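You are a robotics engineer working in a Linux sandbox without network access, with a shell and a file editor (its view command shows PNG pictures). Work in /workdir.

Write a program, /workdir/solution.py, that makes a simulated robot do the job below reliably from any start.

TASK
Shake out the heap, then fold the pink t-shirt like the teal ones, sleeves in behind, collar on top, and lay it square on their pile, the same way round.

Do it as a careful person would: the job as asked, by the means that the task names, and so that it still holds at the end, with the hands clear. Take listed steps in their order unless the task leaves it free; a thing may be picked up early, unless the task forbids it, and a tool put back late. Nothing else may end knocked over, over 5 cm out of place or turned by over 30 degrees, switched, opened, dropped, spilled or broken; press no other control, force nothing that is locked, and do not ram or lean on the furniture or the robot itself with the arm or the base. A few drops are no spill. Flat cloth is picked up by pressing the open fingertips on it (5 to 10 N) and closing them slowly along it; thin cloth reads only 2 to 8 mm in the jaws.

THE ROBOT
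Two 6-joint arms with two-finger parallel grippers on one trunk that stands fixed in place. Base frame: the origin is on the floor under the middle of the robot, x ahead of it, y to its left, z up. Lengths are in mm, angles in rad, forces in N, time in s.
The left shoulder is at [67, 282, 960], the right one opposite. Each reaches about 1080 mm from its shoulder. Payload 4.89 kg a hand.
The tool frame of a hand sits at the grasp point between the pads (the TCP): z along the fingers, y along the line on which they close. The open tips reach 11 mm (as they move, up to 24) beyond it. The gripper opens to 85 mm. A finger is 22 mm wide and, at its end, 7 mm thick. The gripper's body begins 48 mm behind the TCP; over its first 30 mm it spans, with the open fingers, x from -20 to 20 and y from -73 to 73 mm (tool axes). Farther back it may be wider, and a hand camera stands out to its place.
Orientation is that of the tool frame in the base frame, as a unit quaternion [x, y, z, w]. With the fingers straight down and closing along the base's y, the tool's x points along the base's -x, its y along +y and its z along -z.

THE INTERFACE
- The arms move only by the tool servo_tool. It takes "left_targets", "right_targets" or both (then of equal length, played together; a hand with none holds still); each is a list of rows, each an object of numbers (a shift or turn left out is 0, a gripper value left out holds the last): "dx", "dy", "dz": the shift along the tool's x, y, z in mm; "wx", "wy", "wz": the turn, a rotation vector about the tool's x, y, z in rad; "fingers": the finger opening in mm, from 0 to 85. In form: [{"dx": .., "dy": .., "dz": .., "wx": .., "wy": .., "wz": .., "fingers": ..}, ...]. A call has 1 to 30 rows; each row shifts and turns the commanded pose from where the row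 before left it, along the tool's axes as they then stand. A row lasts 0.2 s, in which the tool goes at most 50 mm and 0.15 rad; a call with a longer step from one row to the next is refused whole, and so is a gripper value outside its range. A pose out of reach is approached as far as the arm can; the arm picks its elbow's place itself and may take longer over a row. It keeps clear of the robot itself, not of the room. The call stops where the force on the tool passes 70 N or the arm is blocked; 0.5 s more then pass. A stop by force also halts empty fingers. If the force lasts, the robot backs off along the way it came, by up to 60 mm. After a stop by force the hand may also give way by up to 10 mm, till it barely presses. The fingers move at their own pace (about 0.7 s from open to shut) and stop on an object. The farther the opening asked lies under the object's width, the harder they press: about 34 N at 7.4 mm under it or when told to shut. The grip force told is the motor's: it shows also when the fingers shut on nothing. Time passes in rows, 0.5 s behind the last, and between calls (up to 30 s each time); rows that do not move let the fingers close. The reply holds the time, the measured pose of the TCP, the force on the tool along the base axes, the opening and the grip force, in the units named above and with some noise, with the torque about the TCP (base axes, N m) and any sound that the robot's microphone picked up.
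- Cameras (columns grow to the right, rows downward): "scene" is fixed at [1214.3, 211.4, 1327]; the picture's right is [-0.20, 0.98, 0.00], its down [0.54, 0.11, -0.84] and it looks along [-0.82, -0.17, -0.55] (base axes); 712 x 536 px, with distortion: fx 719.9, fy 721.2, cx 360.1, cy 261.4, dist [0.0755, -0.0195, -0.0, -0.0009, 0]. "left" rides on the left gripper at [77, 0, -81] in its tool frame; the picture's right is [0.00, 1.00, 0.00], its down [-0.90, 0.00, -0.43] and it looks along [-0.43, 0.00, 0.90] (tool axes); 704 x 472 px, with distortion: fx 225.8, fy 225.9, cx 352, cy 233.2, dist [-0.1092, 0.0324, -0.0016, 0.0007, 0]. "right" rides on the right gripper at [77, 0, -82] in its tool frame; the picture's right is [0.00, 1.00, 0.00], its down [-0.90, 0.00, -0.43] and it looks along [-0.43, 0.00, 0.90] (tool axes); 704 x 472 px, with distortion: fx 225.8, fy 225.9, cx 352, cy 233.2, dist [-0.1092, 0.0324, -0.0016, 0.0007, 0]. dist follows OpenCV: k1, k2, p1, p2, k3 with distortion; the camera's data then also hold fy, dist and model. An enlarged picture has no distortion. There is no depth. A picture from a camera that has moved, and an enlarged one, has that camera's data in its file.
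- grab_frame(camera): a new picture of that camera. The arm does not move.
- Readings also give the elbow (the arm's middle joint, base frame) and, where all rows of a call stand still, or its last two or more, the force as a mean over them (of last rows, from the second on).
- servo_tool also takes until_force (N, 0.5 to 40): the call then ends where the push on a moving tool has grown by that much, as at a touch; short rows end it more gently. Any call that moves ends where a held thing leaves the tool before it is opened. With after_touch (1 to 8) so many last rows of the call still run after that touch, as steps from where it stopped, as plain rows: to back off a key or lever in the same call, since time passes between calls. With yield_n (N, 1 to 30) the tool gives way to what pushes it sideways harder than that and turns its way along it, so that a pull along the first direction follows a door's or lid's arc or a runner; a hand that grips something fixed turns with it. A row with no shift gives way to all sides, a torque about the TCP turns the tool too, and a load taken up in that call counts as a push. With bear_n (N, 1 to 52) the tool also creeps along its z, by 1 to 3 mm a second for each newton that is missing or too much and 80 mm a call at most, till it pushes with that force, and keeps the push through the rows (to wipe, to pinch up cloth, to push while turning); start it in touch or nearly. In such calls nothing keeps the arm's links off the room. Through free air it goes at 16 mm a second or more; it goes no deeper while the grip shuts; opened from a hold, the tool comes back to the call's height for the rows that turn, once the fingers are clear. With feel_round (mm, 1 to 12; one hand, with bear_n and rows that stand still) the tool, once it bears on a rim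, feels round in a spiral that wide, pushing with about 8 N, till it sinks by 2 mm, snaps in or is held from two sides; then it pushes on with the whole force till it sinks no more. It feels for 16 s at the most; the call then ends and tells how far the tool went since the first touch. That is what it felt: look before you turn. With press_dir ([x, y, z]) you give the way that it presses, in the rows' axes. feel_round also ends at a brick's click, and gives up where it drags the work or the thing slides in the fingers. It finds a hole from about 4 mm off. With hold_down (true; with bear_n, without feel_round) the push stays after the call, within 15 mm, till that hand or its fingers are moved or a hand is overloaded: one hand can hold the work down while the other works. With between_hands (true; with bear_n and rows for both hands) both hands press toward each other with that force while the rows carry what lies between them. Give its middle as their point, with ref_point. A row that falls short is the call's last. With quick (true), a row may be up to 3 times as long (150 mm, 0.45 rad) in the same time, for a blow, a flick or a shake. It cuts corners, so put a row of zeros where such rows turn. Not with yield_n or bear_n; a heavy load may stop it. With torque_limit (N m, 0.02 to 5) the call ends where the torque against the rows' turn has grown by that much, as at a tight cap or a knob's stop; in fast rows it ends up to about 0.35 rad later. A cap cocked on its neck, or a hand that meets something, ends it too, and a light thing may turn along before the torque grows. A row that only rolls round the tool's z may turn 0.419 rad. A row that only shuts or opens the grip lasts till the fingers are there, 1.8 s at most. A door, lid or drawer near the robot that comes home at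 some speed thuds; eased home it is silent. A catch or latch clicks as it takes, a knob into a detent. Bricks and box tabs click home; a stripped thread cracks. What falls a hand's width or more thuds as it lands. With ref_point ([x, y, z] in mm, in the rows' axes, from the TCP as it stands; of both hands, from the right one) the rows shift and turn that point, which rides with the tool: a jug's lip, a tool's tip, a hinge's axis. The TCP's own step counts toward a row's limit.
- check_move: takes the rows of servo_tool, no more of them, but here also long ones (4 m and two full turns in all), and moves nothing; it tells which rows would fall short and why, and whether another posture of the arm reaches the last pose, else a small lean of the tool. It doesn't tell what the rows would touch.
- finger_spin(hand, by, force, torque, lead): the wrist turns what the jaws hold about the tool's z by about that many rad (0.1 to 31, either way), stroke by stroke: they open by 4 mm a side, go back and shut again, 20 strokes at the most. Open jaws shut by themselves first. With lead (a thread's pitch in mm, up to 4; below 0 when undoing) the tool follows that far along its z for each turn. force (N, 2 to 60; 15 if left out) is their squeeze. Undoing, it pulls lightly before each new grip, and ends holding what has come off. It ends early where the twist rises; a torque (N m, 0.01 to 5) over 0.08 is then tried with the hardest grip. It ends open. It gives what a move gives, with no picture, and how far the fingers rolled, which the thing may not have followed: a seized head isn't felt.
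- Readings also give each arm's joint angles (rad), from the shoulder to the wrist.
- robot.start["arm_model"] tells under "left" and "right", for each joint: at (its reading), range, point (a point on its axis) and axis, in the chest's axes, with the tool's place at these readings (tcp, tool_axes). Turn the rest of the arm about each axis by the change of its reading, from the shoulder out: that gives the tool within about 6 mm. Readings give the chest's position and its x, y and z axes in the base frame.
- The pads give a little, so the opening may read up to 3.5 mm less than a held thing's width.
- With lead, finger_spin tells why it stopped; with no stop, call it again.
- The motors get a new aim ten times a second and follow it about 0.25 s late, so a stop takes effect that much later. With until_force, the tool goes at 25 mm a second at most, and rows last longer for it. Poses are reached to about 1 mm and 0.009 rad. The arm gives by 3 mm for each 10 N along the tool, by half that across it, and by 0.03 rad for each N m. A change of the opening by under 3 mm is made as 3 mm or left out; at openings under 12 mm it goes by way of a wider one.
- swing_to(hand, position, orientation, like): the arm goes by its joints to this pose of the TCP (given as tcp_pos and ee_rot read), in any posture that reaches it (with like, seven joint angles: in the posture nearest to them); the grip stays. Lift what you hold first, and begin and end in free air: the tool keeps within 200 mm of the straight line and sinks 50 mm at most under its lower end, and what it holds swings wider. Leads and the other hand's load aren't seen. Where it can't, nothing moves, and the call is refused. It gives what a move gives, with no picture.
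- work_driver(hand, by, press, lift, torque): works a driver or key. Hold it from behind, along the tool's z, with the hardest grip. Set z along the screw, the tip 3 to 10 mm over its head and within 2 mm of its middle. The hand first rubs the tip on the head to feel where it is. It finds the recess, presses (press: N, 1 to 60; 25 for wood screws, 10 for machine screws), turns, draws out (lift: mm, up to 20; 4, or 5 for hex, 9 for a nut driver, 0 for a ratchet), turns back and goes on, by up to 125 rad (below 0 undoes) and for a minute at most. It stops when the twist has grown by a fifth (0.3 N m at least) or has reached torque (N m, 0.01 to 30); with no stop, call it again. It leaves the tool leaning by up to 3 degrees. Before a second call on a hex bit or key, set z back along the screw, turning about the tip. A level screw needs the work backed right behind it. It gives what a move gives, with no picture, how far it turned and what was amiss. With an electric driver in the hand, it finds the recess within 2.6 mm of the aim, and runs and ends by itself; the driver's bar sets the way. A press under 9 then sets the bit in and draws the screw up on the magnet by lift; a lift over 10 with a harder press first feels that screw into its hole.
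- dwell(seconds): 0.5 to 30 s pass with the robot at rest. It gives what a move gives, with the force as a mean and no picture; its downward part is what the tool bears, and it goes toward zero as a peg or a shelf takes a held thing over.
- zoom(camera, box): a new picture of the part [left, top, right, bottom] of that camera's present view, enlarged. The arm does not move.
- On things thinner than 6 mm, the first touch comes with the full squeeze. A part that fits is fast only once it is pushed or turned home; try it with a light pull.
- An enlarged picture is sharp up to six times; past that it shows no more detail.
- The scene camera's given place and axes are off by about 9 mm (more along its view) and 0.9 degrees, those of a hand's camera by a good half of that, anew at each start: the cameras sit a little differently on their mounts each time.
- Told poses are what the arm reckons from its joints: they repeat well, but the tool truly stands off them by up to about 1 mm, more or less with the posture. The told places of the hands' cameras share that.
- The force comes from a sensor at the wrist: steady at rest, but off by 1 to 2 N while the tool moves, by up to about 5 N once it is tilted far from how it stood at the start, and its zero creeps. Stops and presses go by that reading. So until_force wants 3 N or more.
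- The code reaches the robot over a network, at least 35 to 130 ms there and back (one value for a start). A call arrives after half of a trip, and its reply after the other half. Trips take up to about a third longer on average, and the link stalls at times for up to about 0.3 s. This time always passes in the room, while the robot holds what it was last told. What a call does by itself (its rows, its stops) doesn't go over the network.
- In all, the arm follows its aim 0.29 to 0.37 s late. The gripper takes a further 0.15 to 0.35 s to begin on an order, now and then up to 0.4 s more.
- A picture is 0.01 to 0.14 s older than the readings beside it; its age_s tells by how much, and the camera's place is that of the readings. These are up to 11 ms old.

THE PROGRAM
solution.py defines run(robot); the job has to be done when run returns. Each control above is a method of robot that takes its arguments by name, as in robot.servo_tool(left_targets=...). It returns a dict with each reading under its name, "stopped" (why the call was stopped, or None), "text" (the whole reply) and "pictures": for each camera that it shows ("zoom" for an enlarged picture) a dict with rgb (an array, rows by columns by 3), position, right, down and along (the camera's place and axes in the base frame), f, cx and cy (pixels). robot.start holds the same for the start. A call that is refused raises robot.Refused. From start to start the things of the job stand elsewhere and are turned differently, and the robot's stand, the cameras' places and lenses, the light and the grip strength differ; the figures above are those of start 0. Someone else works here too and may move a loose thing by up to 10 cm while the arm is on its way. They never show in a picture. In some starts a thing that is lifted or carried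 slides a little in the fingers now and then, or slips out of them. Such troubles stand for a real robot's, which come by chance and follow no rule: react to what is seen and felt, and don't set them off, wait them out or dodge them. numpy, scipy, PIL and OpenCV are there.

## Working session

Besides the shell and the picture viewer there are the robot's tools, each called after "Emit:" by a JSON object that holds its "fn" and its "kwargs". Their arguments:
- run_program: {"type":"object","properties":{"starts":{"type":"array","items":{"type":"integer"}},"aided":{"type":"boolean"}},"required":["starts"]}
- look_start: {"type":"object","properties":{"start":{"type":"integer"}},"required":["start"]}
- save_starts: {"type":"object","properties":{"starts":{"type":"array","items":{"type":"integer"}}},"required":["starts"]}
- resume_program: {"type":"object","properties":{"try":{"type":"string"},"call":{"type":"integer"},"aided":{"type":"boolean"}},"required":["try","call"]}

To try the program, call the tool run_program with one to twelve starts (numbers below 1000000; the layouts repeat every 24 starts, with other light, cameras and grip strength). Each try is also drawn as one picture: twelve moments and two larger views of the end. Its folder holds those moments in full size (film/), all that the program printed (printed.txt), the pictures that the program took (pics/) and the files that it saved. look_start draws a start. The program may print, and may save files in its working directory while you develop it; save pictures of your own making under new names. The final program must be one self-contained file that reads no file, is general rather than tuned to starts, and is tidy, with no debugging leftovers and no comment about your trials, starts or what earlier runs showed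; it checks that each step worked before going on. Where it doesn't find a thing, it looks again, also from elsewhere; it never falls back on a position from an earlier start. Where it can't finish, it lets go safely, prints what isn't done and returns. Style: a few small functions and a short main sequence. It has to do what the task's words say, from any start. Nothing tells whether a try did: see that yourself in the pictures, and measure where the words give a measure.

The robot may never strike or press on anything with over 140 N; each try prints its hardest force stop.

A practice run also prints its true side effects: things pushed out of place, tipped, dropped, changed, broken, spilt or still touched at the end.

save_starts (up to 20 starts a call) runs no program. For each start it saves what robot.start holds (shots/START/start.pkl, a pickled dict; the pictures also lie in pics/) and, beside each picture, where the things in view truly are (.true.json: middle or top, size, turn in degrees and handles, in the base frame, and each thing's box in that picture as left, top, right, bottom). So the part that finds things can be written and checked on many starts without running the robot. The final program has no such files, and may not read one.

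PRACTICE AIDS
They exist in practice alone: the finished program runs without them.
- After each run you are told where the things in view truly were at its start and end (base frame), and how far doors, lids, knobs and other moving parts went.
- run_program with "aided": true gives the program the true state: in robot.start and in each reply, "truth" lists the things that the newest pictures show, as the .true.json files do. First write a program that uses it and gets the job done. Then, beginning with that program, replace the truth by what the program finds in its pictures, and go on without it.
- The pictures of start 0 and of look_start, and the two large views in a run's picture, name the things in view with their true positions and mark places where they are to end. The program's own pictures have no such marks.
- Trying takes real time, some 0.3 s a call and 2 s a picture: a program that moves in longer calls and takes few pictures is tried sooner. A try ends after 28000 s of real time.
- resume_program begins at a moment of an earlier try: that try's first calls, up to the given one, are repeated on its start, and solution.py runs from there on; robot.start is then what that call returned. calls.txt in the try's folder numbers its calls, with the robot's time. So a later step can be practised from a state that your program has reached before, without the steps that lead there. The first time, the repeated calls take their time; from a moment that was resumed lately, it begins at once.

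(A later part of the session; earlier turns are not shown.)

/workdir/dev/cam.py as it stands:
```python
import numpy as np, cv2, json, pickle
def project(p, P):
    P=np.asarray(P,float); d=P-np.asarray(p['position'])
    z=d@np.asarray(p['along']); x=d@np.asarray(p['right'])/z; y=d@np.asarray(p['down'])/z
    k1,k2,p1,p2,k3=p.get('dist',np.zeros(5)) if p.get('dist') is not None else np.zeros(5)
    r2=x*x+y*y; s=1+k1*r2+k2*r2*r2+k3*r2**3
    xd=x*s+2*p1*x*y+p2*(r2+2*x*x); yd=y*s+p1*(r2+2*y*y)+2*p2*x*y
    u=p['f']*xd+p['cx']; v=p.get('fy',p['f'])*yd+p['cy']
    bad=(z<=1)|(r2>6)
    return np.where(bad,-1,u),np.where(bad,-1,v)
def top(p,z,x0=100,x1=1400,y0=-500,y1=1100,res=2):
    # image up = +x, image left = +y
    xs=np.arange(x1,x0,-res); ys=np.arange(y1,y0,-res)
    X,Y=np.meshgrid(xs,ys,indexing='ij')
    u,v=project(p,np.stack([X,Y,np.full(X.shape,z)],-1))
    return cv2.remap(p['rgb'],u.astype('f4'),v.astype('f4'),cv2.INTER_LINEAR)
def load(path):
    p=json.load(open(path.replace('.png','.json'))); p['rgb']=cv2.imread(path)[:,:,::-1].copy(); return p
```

View /tmp/t.png

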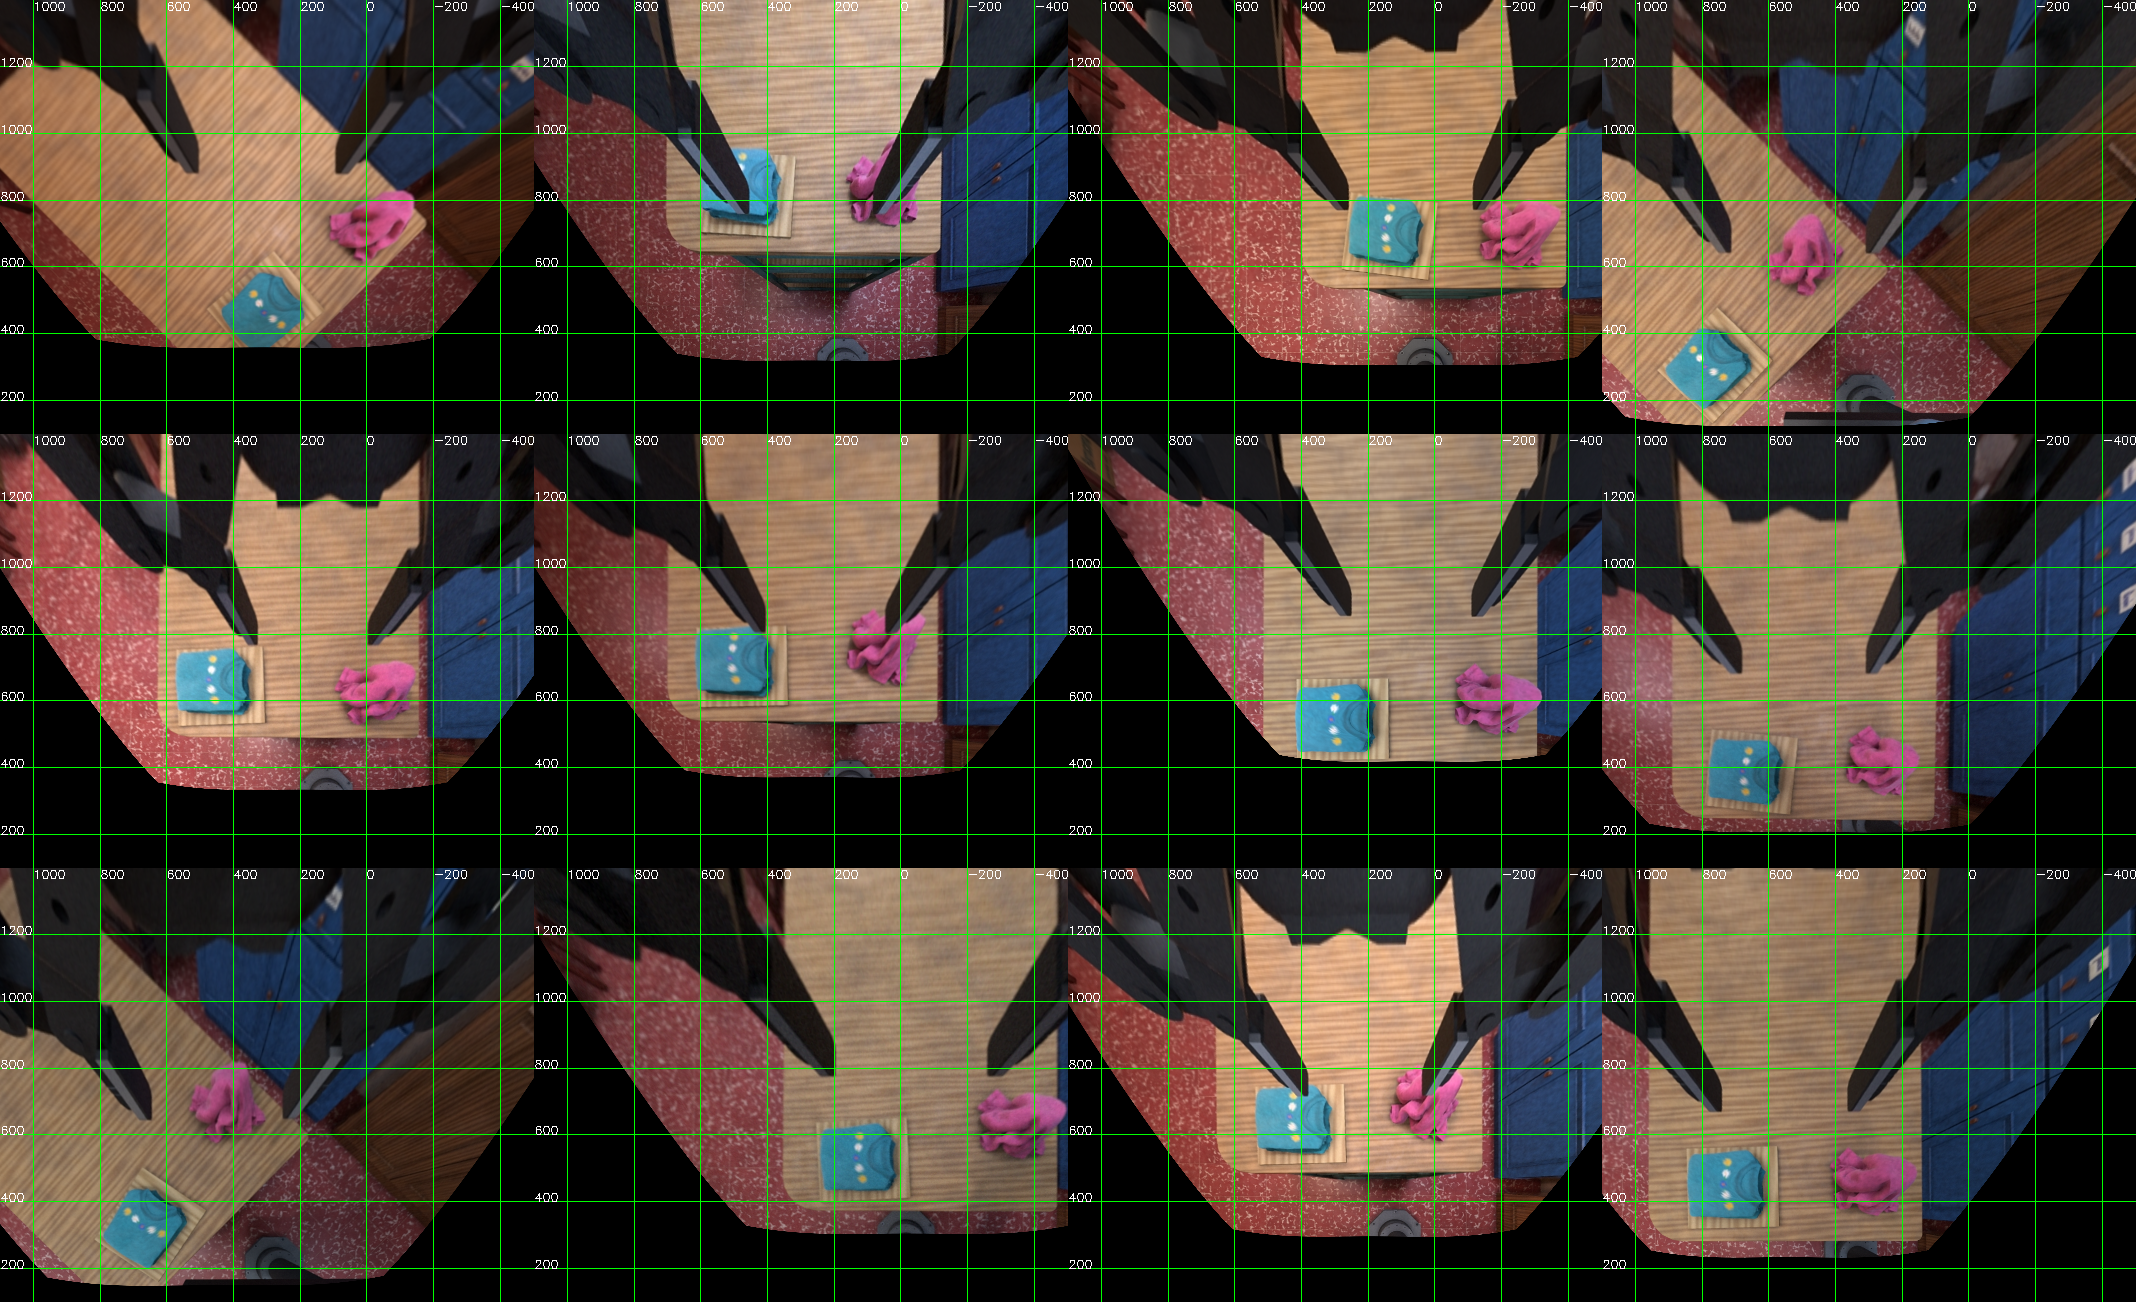

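Emit:
{"fn": "save_starts", "kwargs": {"starts": [12,13,14,15,16,17,18,19,20,21,22,23]}}

```text
shots/12: start.pkl, pics/000_scene.true.json, pics/000_right.true.json, pics/000_left.true.json
shots/13: start.pkl, pics/000_scene.true.json, pics/000_right.true.json, pics/000_left.true.json
shots/14: start.pkl, pics/000_scene.true.json, pics/000_right.true.json, pics/000_left.true.json
shots/15: start.pkl, pics/000_scene.true.json, pics/000_right.true.json, pics/000_left.true.json
shots/16: start.pkl, pics/000_scene.true.json, pics/000_right.true.json, pics/000_left.true.json
shots/17: start.pkl, pics/000_scene.true.json, pics/000_right.true.json, pics/000_left.true.json
shots/18: start.pkl, pics/000_scene.true.json, pics/000_right.true.json, pics/000_left.true.json
shots/19: start.pkl, pics/000_scene.true.json, pics/000_right.true.json, pics/000_left.true.json
shots/20: start.pkl, pics/000_scene.true.json, pics/000_right.true.json, pics/000_left.true.json
shots/21: start.pkl, pics/000_scene.true.json, pics/000_right.true.json, pics/000_left.true.json
shots/22: start.pkl, pics/000_scene.true.json, pics/000_right.true.json, pics/000_left.true.json
shots/23: start.pkl, pics/000_scene.true.json, pics/000_right.true.json, pics/000_left.true.json
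```

```bash
cd /workdir; python3 -c "
import json,pickle,sys,numpy as np,cv2
sys.path.insert(0,'dev')
from cam import *
ims=[]
for i in range(12,24):
    d=pickle.load(open(f'shots/{i}/start.pkl','rb'))
    t=json.load(open(f'shots/{i}/pics/000_left.true.json'))['things']
    print(i,d['left_tcp_pos'],d['right_tcp_pos'],d['pictures']['scene']['position'],[ (th['centre'],th.get('yaw')) for th in t[:2]])
    z=740
    im=top(d['pictures']['left'],z,res=3)
    for x in range(200,1400,200): cv2.line(im,(0,(1400-x)//3),(600,(1400-x)//3),(0,255,0),1); cv2.putText(im,str(x),(0,(1400-x)//3),0,.4,(255,255,255))
    for y in range(-400,1100,200): cv2.line(im,((1100-y)//3,0),((1100-y)//3,600),(0,255,0),1); cv2.putText(im,str(y),((1100-y)//3,10),0,.4,(255,255,255))
    ims.append(im)
cv2.imwrite('/tmp/t.png',np.vstack([np.hstack(ims[i*4:i*4+4]) for i in range(3)])[:,:,::-1])
"
```

```text
12 [560.1, 22.8, 1057.9] [589.9, -400.6, 1027.2] [1034.9 -330.5 1399. ] [([625.0, -133.0, 773.0], None), ([642.0, 265.0, 779.0], 175.0)]
13 [614.3, 270.1, 1007.8] [643.2, -281.2, 1065.7] [ 974.2  430.5 1421.7] [([754.0, 69.0, 773.0], None), ([697.0, 472.0, 779.0], 172.0)]
14 [522.2, 203.6, 1049.2] [529.7, -183.4, 1105.2] [ 862.4 -485.5 1358.9] [([663.0, 39.0, 773.0], None), ([684.0, 434.0, 779.0], -179.0)]
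15 [557.9, -51.3, 1032.3] [526.1, -601.8, 1087.1] [1165.6 -539.3 1387.3] [([741.0, -308.0, 773.0], None), ([649.0, 105.0, 779.0], 172.0)]
16 [472.3, -39.8, 1113.2] [447.5, -394.6, 1084.1] [ 918.4 -384.4 1435.9] [([615.0, -207.0, 773.0], None), ([557.0, 240.0, 779.0], 170.0)]
17 [556.4, 73.0, 1092.9] [510.6, -425.4, 1029.5] [1000.  -499.9 1339.6] [([473.0, -171.0, 773.0], None), ([736.0, 169.0, 779.0], 148.0)]
18 [550.5, 300.1, 1029.0] [603.9, -108.0, 1074.2] [1316.    66.9 1795.1] [([843.0, 124.0, 773.0], None), ([809.0, 571.0, 779.0], 177.0)]
19 [639.6, 334.9, 1094.8] [510.0, -231.9, 1106.8] [1012.6  410.3 1425.6] [([587.0, 67.0, 773.0], None), ([607.0, 459.0, 779.0], 174.0)]
20 [608.0, 156.9, 1013.9] [668.9, -400.9, 1057.6] [ 951.3 -101.8 1581.9] [([420.0, 11.0, 773.0], None), ([456.0, 429.0, 779.0], -178.0)]
21 [469.1, -68.3, 1106.4] [433.4, -450.0, 1086.8] [ 853.5  233.1 1394.8] [([736.0, -321.0, 773.0], None), ([641.0, 128.0, 779.0], -174.0)]
22 [616.4, 406.6, 1050.2] [588.7, -146.8, 1026.3] [1047.8  -87.  1451.7] [([607.0, 192.0, 773.0], None), ([658.0, 634.0, 779.0], 171.0)]
23 [558.0, -50.3, 1038.9] [442.4, -471.1, 1043.5] [1255.5 -563.  1633. ] [([684.0, -248.0, 773.0], None), ([608.0, 151.0, 779.0], -169.0)]
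```

View /tmp/t.png

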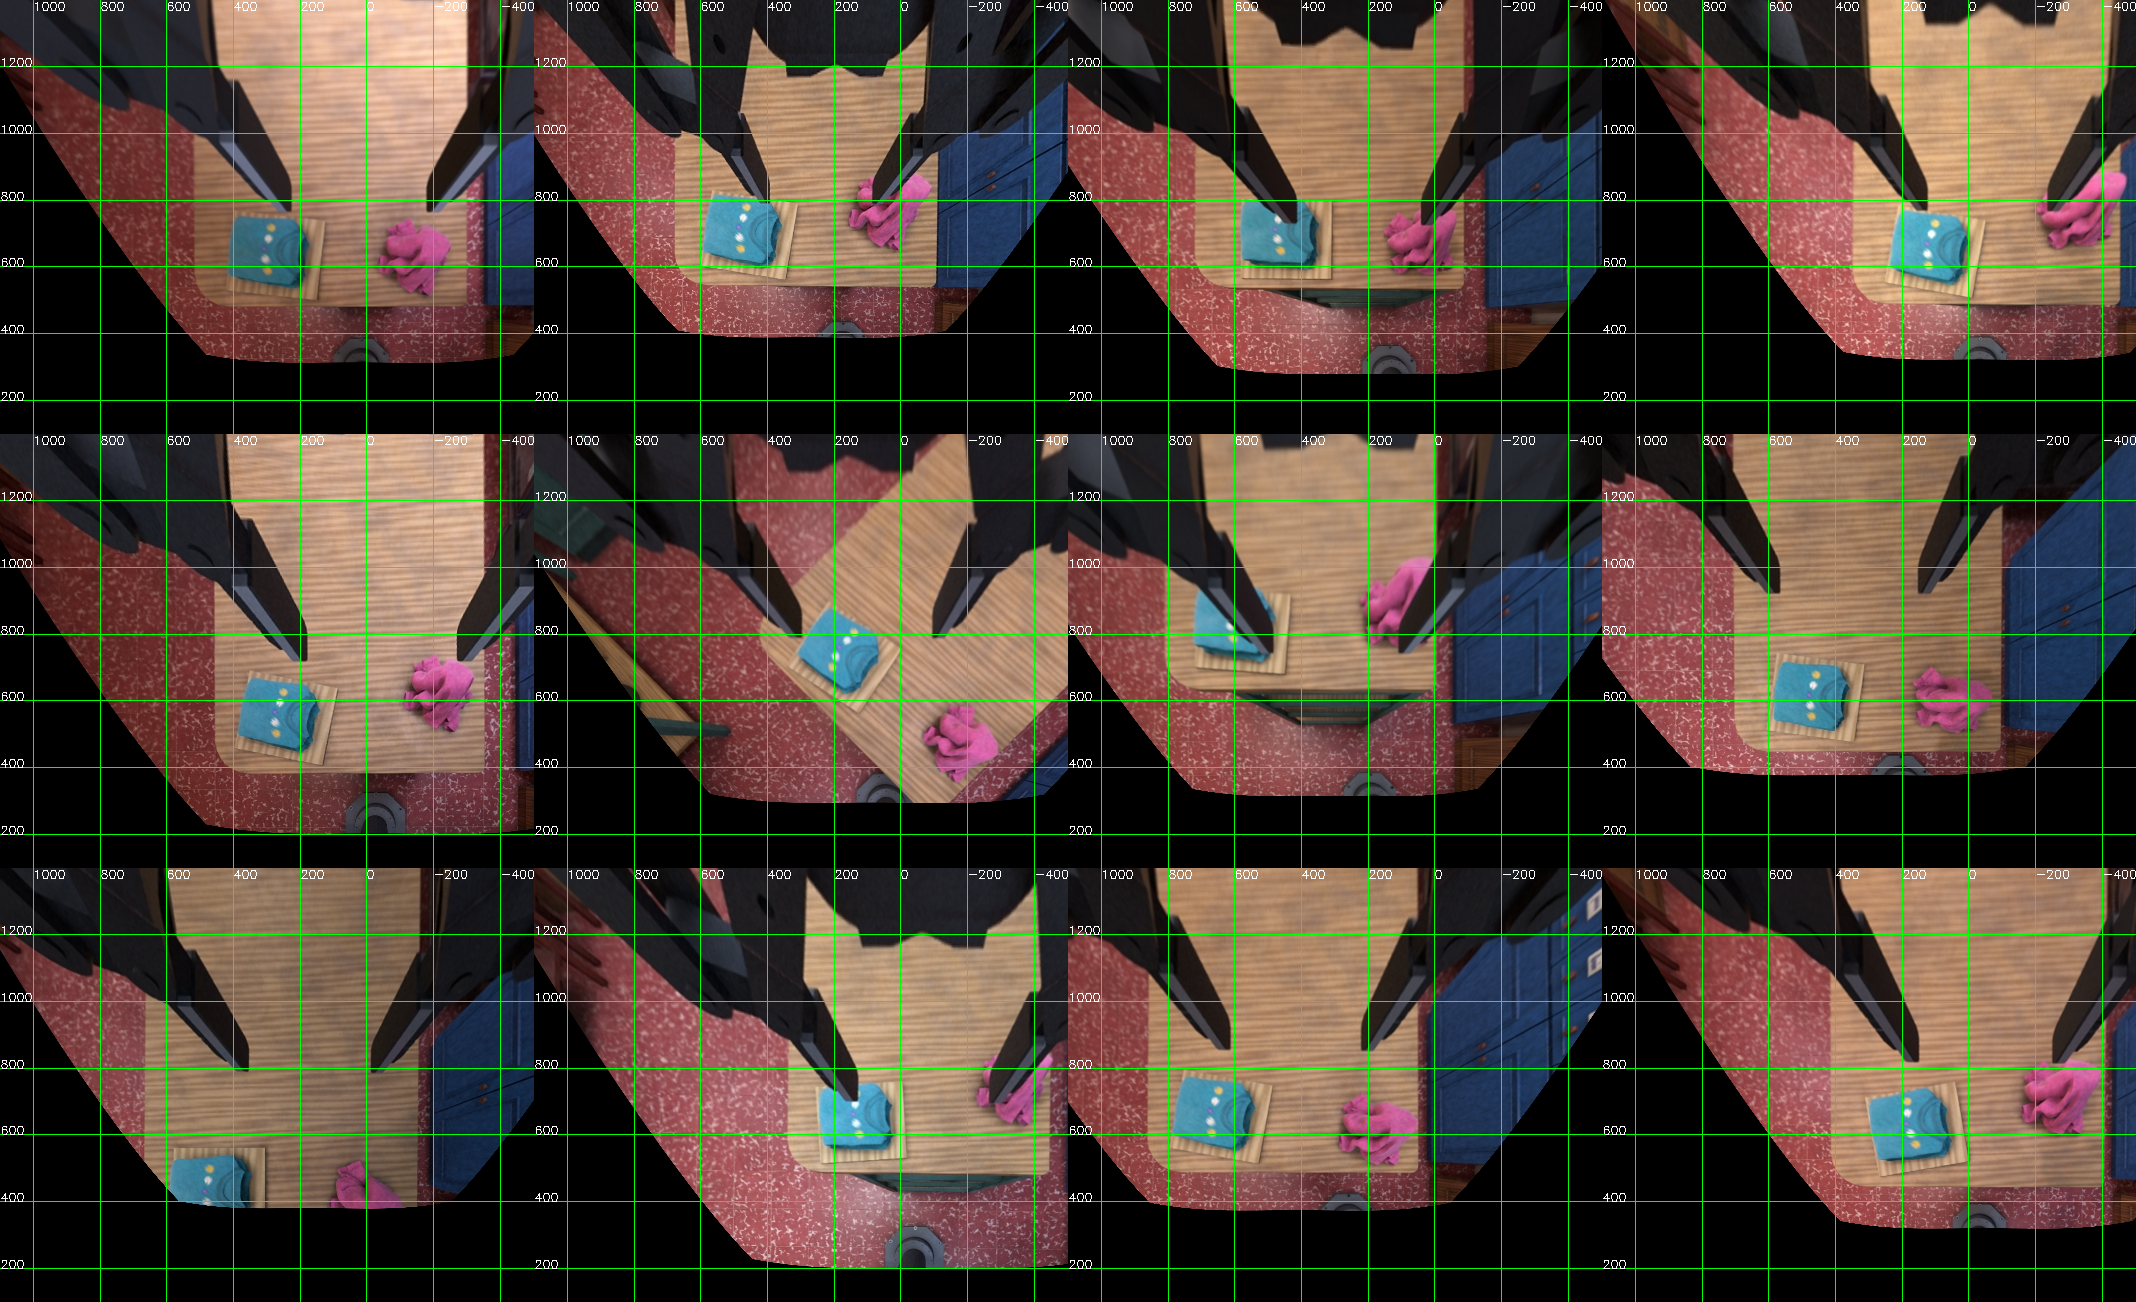

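```bash
cd /workdir; cat > dev/lib0.py <<'EOF'
import time, pickle, json
import numpy as np, cv2
from scipy.spatial.transform import Rotation as Rot, Slerp
DOWN=np.diag([-1.,1.,-1.])
def Rz(a): return Rot.from_rotvec([0,0,a]).as_matrix()
def down(yaw=0., tilt=0., toward=0.):
    ax=np.array([np.sin(toward),-np.cos(toward),0.])
    return Rot.from_rotvec(ax*tilt).as_matrix()@Rz(yaw)@DOWN
class Bot:
    def __init__(s,robot):
        s.r=robot; s.last=robot.start; s.n=0
    def pos(s,h): return np.array(s.last[h+'_tcp_pos'],float)
    def rot(s,h): return Rot.from_quat(s.last[h+'_ee_rot']).as_matrix()
    def call(s,name,**kw):
        t=time.time()
        r=getattr(s.r,name)(**kw); s.n+=1
        if 'left_tcp_pos' in r: s.last=r
        s.dt=time.time()-t
        return r
    def show(s,tag=''):
        r=s.last
        print(tag,'n',s.n,'t',r['clock'],'dt %.1f'%s.dt,'stop',r['stopped'],*[f"{h[0]}:{r[h+'_tcp_pos']} F{r[h+'_ft_force']} w{r[h+'_gripper_width']} g{r[h+'_finger_force']}" for h in('left','right')],flush=True)
    def truth(s,r=None):
        for t in (r or s.last).get('truth',[]) or []:
            if isinstance(t,dict) and 'pink' in t['name']: print('   ',t,flush=True)
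    def path(s,poses,fingers=None,**kw):
        # poses: {hand:[(p,R),...]}
        rows={}
        for h,ps in poses.items():
            p,R=s.pos(h),s.rot(h); out=[]
            for i,(q,Q) in enumerate(ps):
                d=R.T@(np.array(q)-p); w=Rot.from_matrix(R.T@Q).as_rotvec()
                row=dict(zip(('dx','dy','dz','wx','wy','wz'),map(float,[*d,*w])))
                f=(fingers or {}).get(h)
                if f is not None: row['fingers']=float(f[i] if np.ndim(f) else f)
                out.append(row); p,R=np.array(q,float),Q
            rows[h]=out
        n=len(next(iter(rows.values())))
        for i in range(0,n,30):
            r=s.call('servo_tool',**{h+'_targets':v[i:i+30] for h,v in rows.items()},**kw)
            if r['stopped']: break
        return r
    def move(s,step=45,fingers=None,kw={},**goals):
        n=1; segs={}
        for h,g in goals.items():
            p,R=g if isinstance(g,tuple) else (g,None)
            R=s.rot(h) if R is None else R
            p=s.pos(h) if p is None else np.array(p,float)
            w=Rot.from_matrix(s.rot(h).T@R).as_rotvec(); segs[h]=(p,w)
            n=max(n,int(np.ceil(np.linalg.norm(p-s.pos(h))/step)),int(np.ceil(np.linalg.norm(w)/.14)))
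        poses={h:[(s.pos(h)+(p-s.pos(h))*k/n,s.rot(h)@Rot.from_rotvec(w*k/n).as_matrix()) for k in range(1,n+1)] for h,(p,w) in segs.items()}
        return s.path(poses,fingers,**kw)
    def grip(s,h,w,n=1,**kw):
        w0=s.last[h+'_gripper_width']
        return s.call('servo_tool',**{h+'_targets':[{'fingers':float(np.clip(w0+(w-w0)*k/n,0,85))} for k in range(1,n+1)]},**kw)
    def pic(s,cam):
        r=s.call('grab_frame',camera=cam); s.truth(r); return r['pictures'][cam]
EOF
cat > dev/e1.py <<'EOF'
def run(robot):
    b=Bot(robot)
    print(robot.start.get('truth'))
    print([m for m in dir(robot) if not m.startswith('_')])
    r=b.move(right=([600,-5,960],down()),left=([600,400,1000],down())); b.show('over')
    print(r['text']); print(list(r['pictures']))
    b.pic('right'); b.show('pic'); b.pic('left'); b.show('pic')
    b.move(right=[630,-15,800]); b.show('down')
    b.pic('right')
    b.grip('right',0,4); b.show('grip')
    b.pic('scene')
    b.move(right=[630,-15,1300]); b.show('lift')
    b.pic('scene')
    R=down(np.pi/2*0,0)
    b.move(left=([630,400,1000],down(-np.pi/2,1.1,-np.pi/2))); b.show('look')
    b.pic('left')
    b.pic('right')
EOF
cat dev/lib0.py dev/e1.py > solution.py
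```

```text
(no output)
```

Emit:
{"fn": "run_program", "kwargs": {"starts": [4], "aided": true}}

```text
start 4: the program ran to its end; ended at 24 s after 12 calls; force stops 0; side effects: toddler tee is still touched; picture: runs/003_start4/film.png
truly, at the start (base frame, mm): pink t-shirt middle [619.0, -5.0, 773.0], its own corners (two of the hem, then the upper outer ends) [[562.0, 71.0, 746.0], [579.0, -16.0, 742.0], [586.0, -106.0, 742.0], [690.0, 68.0, 741.0]], the middle of its top edge [687.0, -73.0, 755.0], 22% lying open; folded teal t-shirt middle [647.0, 456.0, 779.0], turned -176.0 degrees; folded teal t-shirt middle [642.0, 450.0, 759.0], turned -179.0 degrees; laundry board middle [643.0, 449.0, 744.0], turned -178.0 degrees
truly, at the end (base frame, mm): pink t-shirt middle [615.0, -7.0, 1211.0], its own corners (two of the hem, then the upper outer ends) [[540.0, 20.0, 1151.0], [582.0, -25.0, 1211.0], [597.0, -72.0, 1164.0], [571.0, 56.0, 1050.0]], the middle of its top edge [652.0, -50.0, 1155.0], 14% lying open; folded teal t-shirt middle [647.0, 456.0, 779.0], turned -176.0 degrees; folded teal t-shirt middle [642.0, 450.0, 759.0], turned -179.0 degrees; laundry board middle [643.0, 449.0, 744.0], turned -178.0 degrees
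 [690.0, 68.0, 741.0]], 'lies_open': 0.22, 'neck': [687.0, -73.0, 755.0]}
pic n 3 t 2.2 dt 2.0 stop None l:[599.2, 400.3, 999.9] F[0.1, -0.4, -0.4] w85.1 g0.1 r:[599.7, -4.8, 959.6] F[-0.8, 0.1, 0.2] w85.1 g0.0
down n 4 t 4.0 dt 7.5 stop None l:[599.5, 400.4, 999.7] F[0.0, -0.4, -0.5] w85.1 g0.0 r:[630.2, -15.1, 800.5] F[0.1, 0.0, -0.3] w85.1 g0.1
    {'name': 'pink t-shirt', 'centre': [621.0, -4.0, 768.0], 'corners': [[687.0, -73.0, 755.0], [700.0, 80.0, 752.0], [537.0, 56.0, 752.0], [578.0, -113.0, 751.0]], 'top_z': 838.0, 'own_corners': [[562.0, 71.0, 746.0], [579.0, -16.0, 742.0], [588.0, -107.0, 742.0], [690.0, 68.0, 741.0]], 'lies_open': 0.22, 'neck': [687.0, -73.0, 755.0]}
grip n 6 t 17.1 dt 121.1 stop None l:[599.4, 400.4, 999.8] F[-0.2, -0.1, -0.2] w85.1 g0.0 r:[630.0, -15.3, 800.1] F[-0.4, -0.2, 0.5] w8.1 g27.4
    {'name': 'pink t-shirt', 'centre': [623.0, -4.0, 766.0], 'corners': [[690.0, -74.0, 756.0], [699.0, 81.0, 752.0], [537.0, 57.0, 751.0], [579.0, -106.0, 754.0]], 'top_z': 835.0, 'own_corners': [[561.0, 71.0, 746.0], [578.0, -18.0, 742.0], [590.0, -103.0, 745.0], [690.0, 68.0, 741.0]], 'lies_open': 0.22, 'neck': [690.0, -74.0, 756.0]}
lift n 8 t 20.6 dt 31.6 stop None l:[599.2, 400.3, 999.9] F[0.1, 0.2, -0.4] w85.1 g0.1 r:[629.2, -16.0, 1289.9] F[-0.4, -0.1, 0.0] w8.1 g27.6
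    {'name': 'pink t-shirt', 'centre': [615.0, -7.0, 1211.0], 'corners': [[688.0, 15.0, 1176.0], [552.0, 74.0, 1131.0], [550.0, -55.0, 1236.0], [651.0, -64.0, 1178.0]], 'top_z': 1324.0, 'own_corners': [[539.0, 18.0, 1151.0], [582.0, -25.0, 1212.0], [597.0, -72.0, 1164.0], [573.0, 56.0, 1050.0]], 'lies_open': 0.15, 'neck': [653.0, -51.0, 1156.0]}
look n 10 t 24.2 dt 32.0 stop None l:[630.4, 399.8, 1000.2] F[-2.4, -1.0, 1.2] w85.1 g0.1 r:[629.6, -15.9, 1289.4] F[-0.2, 0.2, -0.4] w8.1 g27.5
    {'name': 'pink t-shirt', 'centre': [615.0, -7.0, 1211.0], 'corners': [[695.0, 0.0, 1262.0], [553.0, 76.0, 1132.0], [520.0, 20.0, 1193.0], [644.0, -66.0, 1179.0]], 'top_z': 1324.0, 'own_corners': [[540.0, 20.0, 1150.0], [582.0, -25.0, 1211.0], [597.0, -71.0, 1163.0], [571.0, 57.0, 1050.0]], 'lies_open': 0.14, 'neck': [652.0, -50.0, 1155.0]}
    {'name': 'pink t-shirt', 'centre': [615.0, -7.0, 1211.0], 'corners': [[694.0, 0.0, 1262.0], [553.0, 76.0, 1131.0], [549.0, -55.0, 1236.0], [644.0, -67.0, 1179.0]], 'top_z': 1324.0, 'own_corners': [[540.0, 20.0, 1151.0], [582.0, -25.0, 1211.0], [597.0, -71.0, 1163.0], [571.0, 56.0, 1050.0]], 'lies_open': 0.14, 'neck': [652.0, -50.0, 1155.0]}
```

```bash
cd /workdir/runs/003_start4; ls . pics film; cat calls.txt | cut -c1-300; head -c 3500 printed.txt
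```

```text
.:
calls.txt
film
film.png
pics
printed.txt
solution.py

film:
00_0s.png
01_0s.png
02_17s.png
03_17s.png
04_17s.png
05_17s.png
06_17s.png
07_21s.png
08_21s.png
09_21s.png
10_24s.png
11_24s.png

pics:
000_left.json
000_left.png
000_right.json
000_right.png
000_scene.json
000_scene.png
002_right.json
002_right.png
003_left.json
003_left.png
005_right.json
005_right.png
008_scene.json
008_scene.png
010_scene.json
010_scene.png
012_left.json
012_left.png
013_right.json
013_right.png
1 2.2 s servo_tool
2 2.3 s grab_frame
3 2.4 s grab_frame
4 4.0 s servo_tool
5 4.0 s grab_frame
6 17.1 s servo_tool
7 17.2 s grab_frame
8 20.6 s servo_tool
9 20.6 s grab_frame
10 24.2 s servo_tool
11 24.3 s grab_frame
12 24.4 s grab_frame
[{'name': 'pink t-shirt', 'centre': [619.0, -5.0, 773.0], 'corners': [[687.0, -73.0, 755.0], [699.0, 80.0, 752.0], [537.0, 56.0, 752.0], [575.0, -112.0, 750.0]], 'top_z': 852.0, 'own_corners': [[562.0, 71.0, 746.0], [579.0, -16.0, 742.0], [586.0, -106.0, 742.0], [690.0, 68.0, 741.0]], 'lies_open': 0.22, 'neck': [687.0, -73.0, 755.0]}, {'name': 'folded teal t-shirt', 'centre': [647.0, 456.0, 779.0], 'size': [180.0, 199.0, 20.0], 'yaw': -176.0, 'tilt': 0, 'foot_top_z': [769.0, 790.0]}, {'name': 'folded teal t-shirt', 'centre': [642.0, 450.0, 759.0], 'size': [180.0, 199.0, 20.0], 'yaw': -179.0, 'tilt': 0, 'foot_top_z': [749.0, 769.0]}, {'name': 'laundry board', 'centre': [643.0, 449.0, 744.0], 'size': [230.0, 260.0, 9.0], 'yaw': -178.0, 'tilt': 0, 'foot_top_z': [740.0, 749.0]}]
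['Refused', 'start']
over n 1 t 2.2 dt 2.8 stop None l:[599.2, 400.3, 999.9] F[0.1, -0.4, -0.4] w85.1 g0.1 r:[599.7, -4.8, 959.6] F[-0.8, 0.1, 0.2] w85.1 g0.0
clock: 2.2
left_tcp_pos: [599.2, 400.3, 999.9]
left_ee_rot: [0.0, 1.0, -0.001, 0.0]
left_ft_force: [0.1, -0.4, -0.4]
left_wrist_torque: [0.06, 0.0, 0.01]
left_gripper_width: 85.1
left_finger_force: 0.1
left_joint angles: [-0.215, 0.133, 0.0, 1.801, 1.934, 1.569, -0.215]
left_elbow: [116.0, 424.8, 1381.3]
right_tcp_pos: [599.7, -4.8, 959.6]
right_ee_rot: [0.0, 1.0, -0.001, 0.0]
right_ft_force: [-0.8, 0.1, 0.2]
right_wrist_torque: [-0.01, -0.13, 0.01]
right_gripper_width: 85.1
right_finger_force: 0.0
right_joint angles: [0.457, 0.489, 0.0, 1.431, 1.918, 1.573, 0.459]
right_elbow: [236.2, -326.2, 1334.8]
left joints allow a turn about the tool's z of: [2.793, -3.142]
right joints allow a turn about the tool's z of: [2.443, -3.491]
chest position: [-0.1, 0.0, 960.0]
chest axes: [[1.0, 0.0002, 0.0], [-0.0002, 1.0, 0.0001], [0.0, -0.0001, 1.0]]
[]
    {'name': 'pink t-shirt', 'centre': [619.0, -5.0, 773.0], 'corners': [[687.0, -73.0, 755.0], [699.0, 80.0, 752.0], [537.0, 56.0, 752.0], [575.0, -112.0, 750.0]], 'top_z': 852.0, 'own_corners': [[562.0, 71.0, 746.0], [579.0, -16.0, 742.0], [586.0, -106.0, 742.0], [690.0, 68.0, 741.0]], 'lies_open': 0.22, 'neck': [687.0, -73.0, 755.0]}
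pic n 2 t 2.2 dt 1.9 stop None l:[599.2, 400.3, 999.9] F[0.1, -0.4, -0.4] w85.1 g0.1 r:[599.7, -4.8, 959.6] F[-0.8, 0.1, 0.2] w85.1 g0.0
    {'name': 'pink t-shirt', 'centre': [619.0, -5.0, 773.0], 'corners': [[687.0, -73.0, 755.0], [699.0, 80.0, 752.0], [537.0, 56.0, 752.0], [575.0, -112.0, 750.0]], 'top_z': 852.0, 'own_corners': [[562.0, 71.0, 746.0], [579.0, -16.0, 742.0], [586.0, -106.0, 742.0], [690.0, 68.0, 741.0]], 'lies_open': 0.22, 'neck': [687.0, -73.0, 755.0]}
pic n 3 t 2.2 dt 2.0 stop None l:[599.2, 400.3, 999.9] F[0.1, -0.4, -0.4] w85.1 g0.1 r:[599.7, -4.8, 959.6] F[-0.8, 0.1, 0.2] w85.1 g0.0
down n 4 t 4.0 dt 7.5 stop None l:[599.5, 400.4, 999.7] F[0.0, -0.4, -0.5] w85.1 g0.0 r:[630.2, -15.1, 800.5] F[0.1, 0.0, -0.3] w85.1 g0.1
    {'name': 'pink t-shirt', 'centre': [621.0, -4.0, 768.0], 'corners': [[687.0, -73.0, 755.0], [700.0, 80.0, 752.0], [537.0, 56.0, 752.0], [578.0, -113.0, 751.0]], 'top_z': 838.0, 'own_corners': [[562.0, 71.0, 746.0], [579.0, -16.0, 742.0], [588.0, -107.0, 742.0], [690.0, 68.0, 741.0]], 'lies_open': 0.22, 'neck': [687.0, -73.0, 755.0]}
grip n 6 t 17.1 dt 121.1 stop None l:[599.4, 400.4, 999.8] F[-0.2, -0.1, -0.2] w85.1 g0.0 r:[630.0, -15.3, 800.1] F[-0.4, -0.2, 0.5] w8.1 g27.4
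    {'name': 'pink t-shirt', 'centre': [623.0, -4.0, 766.0], 'corners': [[690.0, -74.0, 756.0], [699.0, 81.0, 752.0], [537.0, 5
```

View /workdir/runs/003_start4/film.png

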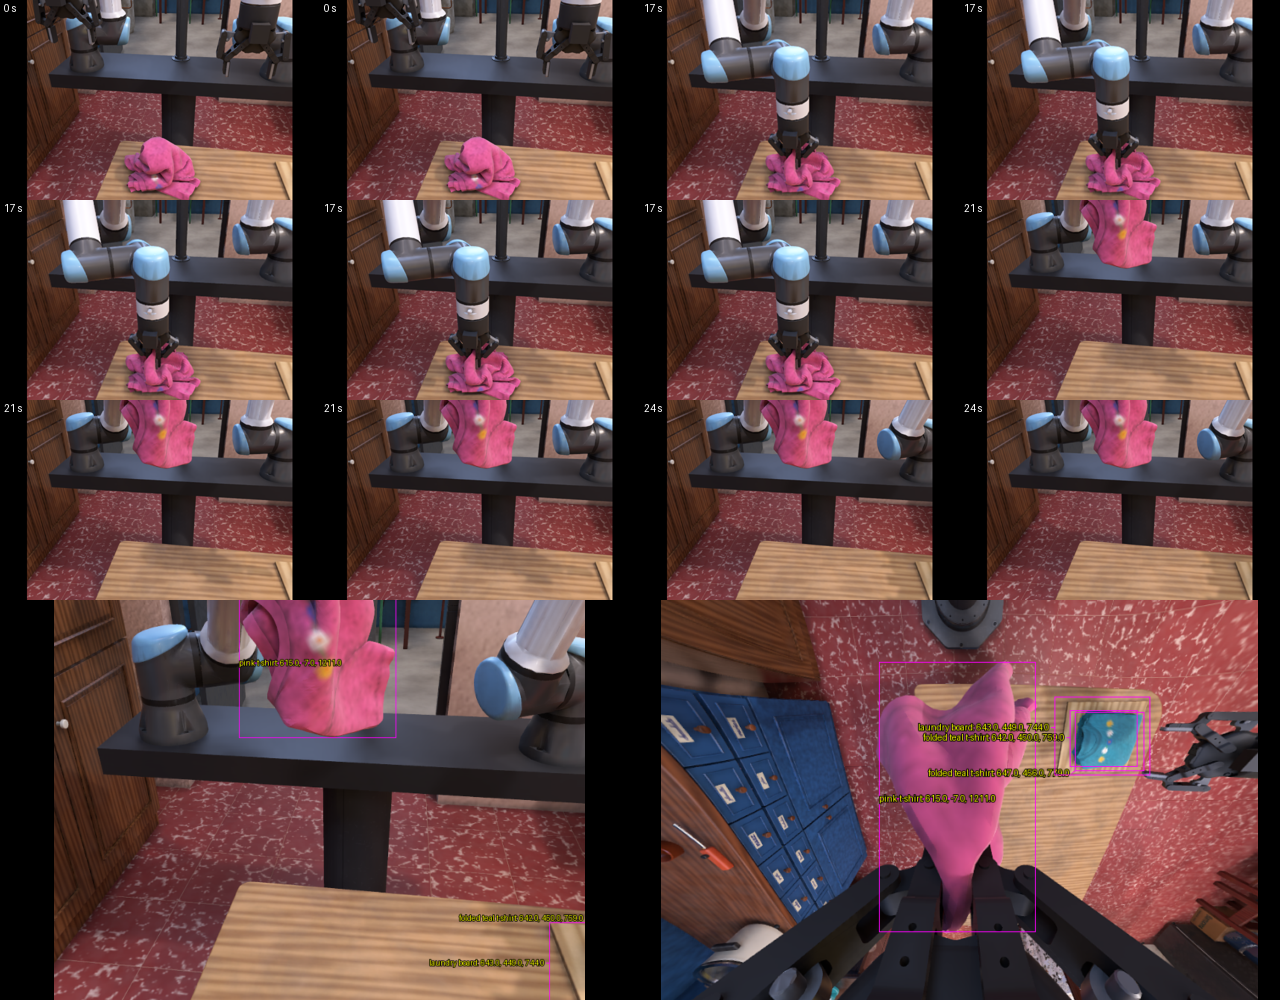

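```bash
cd /workdir; cat > dev/mont.py <<'EOF'
import sys,cv2,numpy as np,os
def mont(files,cols=3,w=600,out='/tmp/m.png'):
    ims=[]
    for f in files:
        im=cv2.imread(f) if isinstance(f,str) else f
        h=int(w*0.72); s=min(w/im.shape[1],h/im.shape[0]); im=cv2.resize(im,None,fx=s,fy=s,interpolation=cv2.INTER_AREA if s<1 else cv2.INTER_CUBIC)
        c=np.zeros((h,w,3),'u1'); c[:im.shape[0],:im.shape[1]]=im[:h,:w]
        if isinstance(f,str): cv2.putText(c,'/'.join(f.split('/')[-3:]).replace('pics/','')[-40:],(3,14),0,.5,(0,255,255),1)
        ims.append(c)
    while len(ims)%cols: ims.append(ims[0]*0)
    cv2.imwrite(out,np.vstack([np.hstack(ims[i:i+cols]) for i in range(0,len(ims),cols)]))
if __name__=='__main__': mont(sys.argv[3:],int(sys.argv[1]),int(sys.argv[2]))
EOF
python3 dev/mont.py 2 704 runs/003_start4/pics/{002_right,003_left,005_right,012_left}.png
```

```text
(no output)
```

View /tmp/m.png

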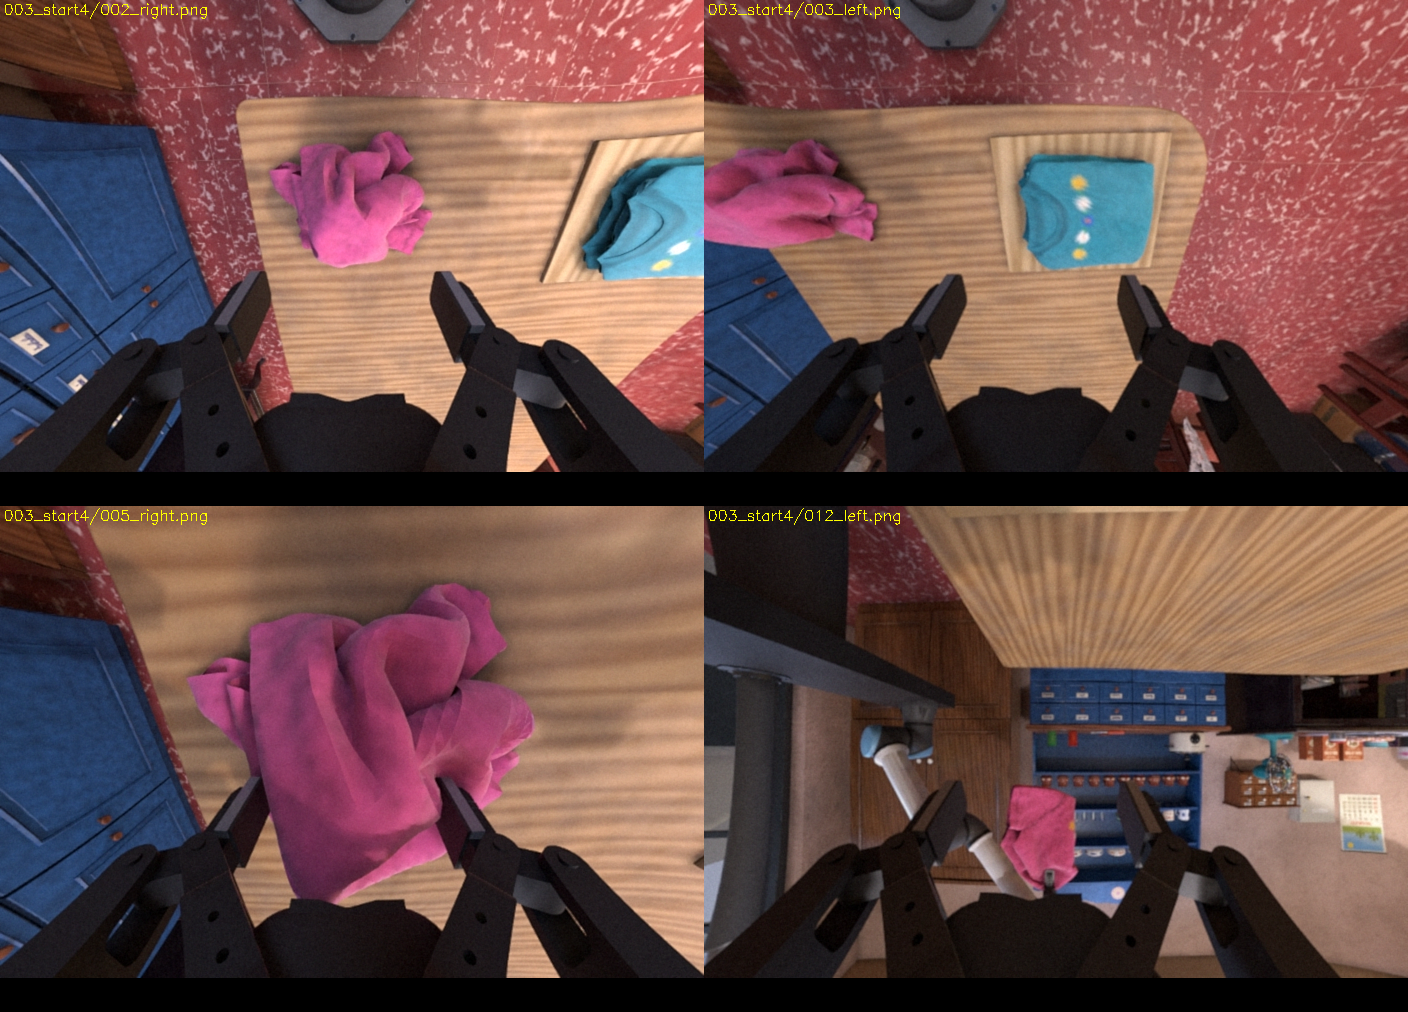

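```bash
cd /workdir; cat >> dev/lib0.py <<'EOF'
def tip(w): return np.sqrt(57.15**2-(w/2-5.3)**2)-32.4
def pink(r): return [t for t in r['truth'] if 'pink' in t['name']][0]
def wrap(a,c=0.,p=np.pi): return (a-c+p/2)%p+c-p/2
def unit(v): v=np.array(v,float); return v/np.linalg.norm(v)
def shut(b,hands,ws=(0,0,0,0,0),**kw):
    return b.call('servo_tool',**{h+'_targets':[{'dz':(-.1 if i%2 else .1),'fingers':float(w)} for i,w in enumerate(ws)] for h in hands},**kw)
def pinch(b,h,xy,yaw,w=45,z=740,tilt=0,toward=0,zabove=850):
    R=down(yaw,tilt,toward); a=R[:,2]
    p=np.array([*xy,z+11*np.sin(tilt)])-a*tip(w)
    b.move(**{h:(p-a*(zabove-p[2])/-a[2],R)},fingers={h:w}); b.show('above')
    b.move(**{h:p+[0,0,1.]},step=30); b.show('pressed')
    shut(b,[h],(w*.75,w*.5,w*.25,0,0,0)); b.show('shut')
def shake(b,hands,amp=(0,0,60),n=2):
    ps={h:[(b.pos(h)+np.array(amp)*k,b.rot(h)) for k in [1,-1]*n+[0,0]] for h in hands}
    b.path(ps,quick=True); b.show('shake')
EOF
cat > dev/e2.py <<'EOF'
def inward(T,i,d=22):
    c=np.array(T['own_corners'][i][:2]); u=unit(np.array(T['centre'][:2])-c)
    return c+u*d, wrap(np.arctan2(u[1],u[0]))
def A(b,T):
    pinch(b,'right',*inward(T,2)); b.move(right=b.pos('right')+[0,-20,60]); b.show('up')
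    b.move(right=(None,down(0,.5,np.pi/2)))
    T=pink(b.call('grab_frame',camera='scene')); print(T)
    pinch(b,'left',*inward(T,3),zabove=900)
    b.move(left=([700,190,1200],down()),right=([700,-140,1200],down())); b.show('lift')
    b.pic('scene')
    b.move(left=[700,290,1200],right=[700,-240,1200],step=20,kw=dict(until_force=4)); b.show('spread')
    shake(b,['left','right'],(50,0,30))
    b.pic('scene'); b.pic('left')
    l,r=b.pos('left'),b.pos('right'); w=(l[1]-r[1])/2-5; c=95
    b.move(left=[850,c+w,1130],right=[850,c-w,1130])
    b.move(left=[560,c+w,790],right=[560,c-w,790],step=35); b.show('laid')
    b.pic('scene')
    shut(b,['left','right'],(50,50,50,50)); b.show('open')
    b.move(left=([750,250,1150],down()),right=([750,-50,1150],down()),fingers={'left':85,'right':85}); b.pic('left'); b.pic('right')
def B(b,T,i):
    pinch(b,'right',*inward(T,i))
    c=np.array(T['centre'])+[0,60,0]
    b.move(right=([c[0],c[1],1350],down()),left=([c[0],c[1]+380,1000],down(np.pi/2,1.57,-np.pi/2))); b.show('lift')
    b.pic('left'); b.pic('scene')
    shake(b,['right'],(0,0,60))
    b.pic('left'); b.pic('scene')
    for k in range(2):
        b.move(right=(None,down(-1.0*(k+1)))); b.pic('left')
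    b.move(right=([c[0]+200,c[1],1200],down(-2.)))
    b.move(right=[c[0]-60,c[1],790],step=40); b.show('laid')
    shut(b,['right'],(50,50,50,50)); b.show('open')
    b.move(right=([c[0]+100,c[1],1100],down()),fingers={'right':85}); b.pic('right')
def run(robot):
    b=Bot(robot); T=pink(robot.start); x=round(b.pos('left')[1])
    if x==195: A(b,T)
    if x==23: B(b,T,2)
    if x==335: B(b,T,0)
    if x==204: B(b,T,3)
EOF
cat dev/lib0.py dev/e2.py > solution.py
```

```text
(no output)
```

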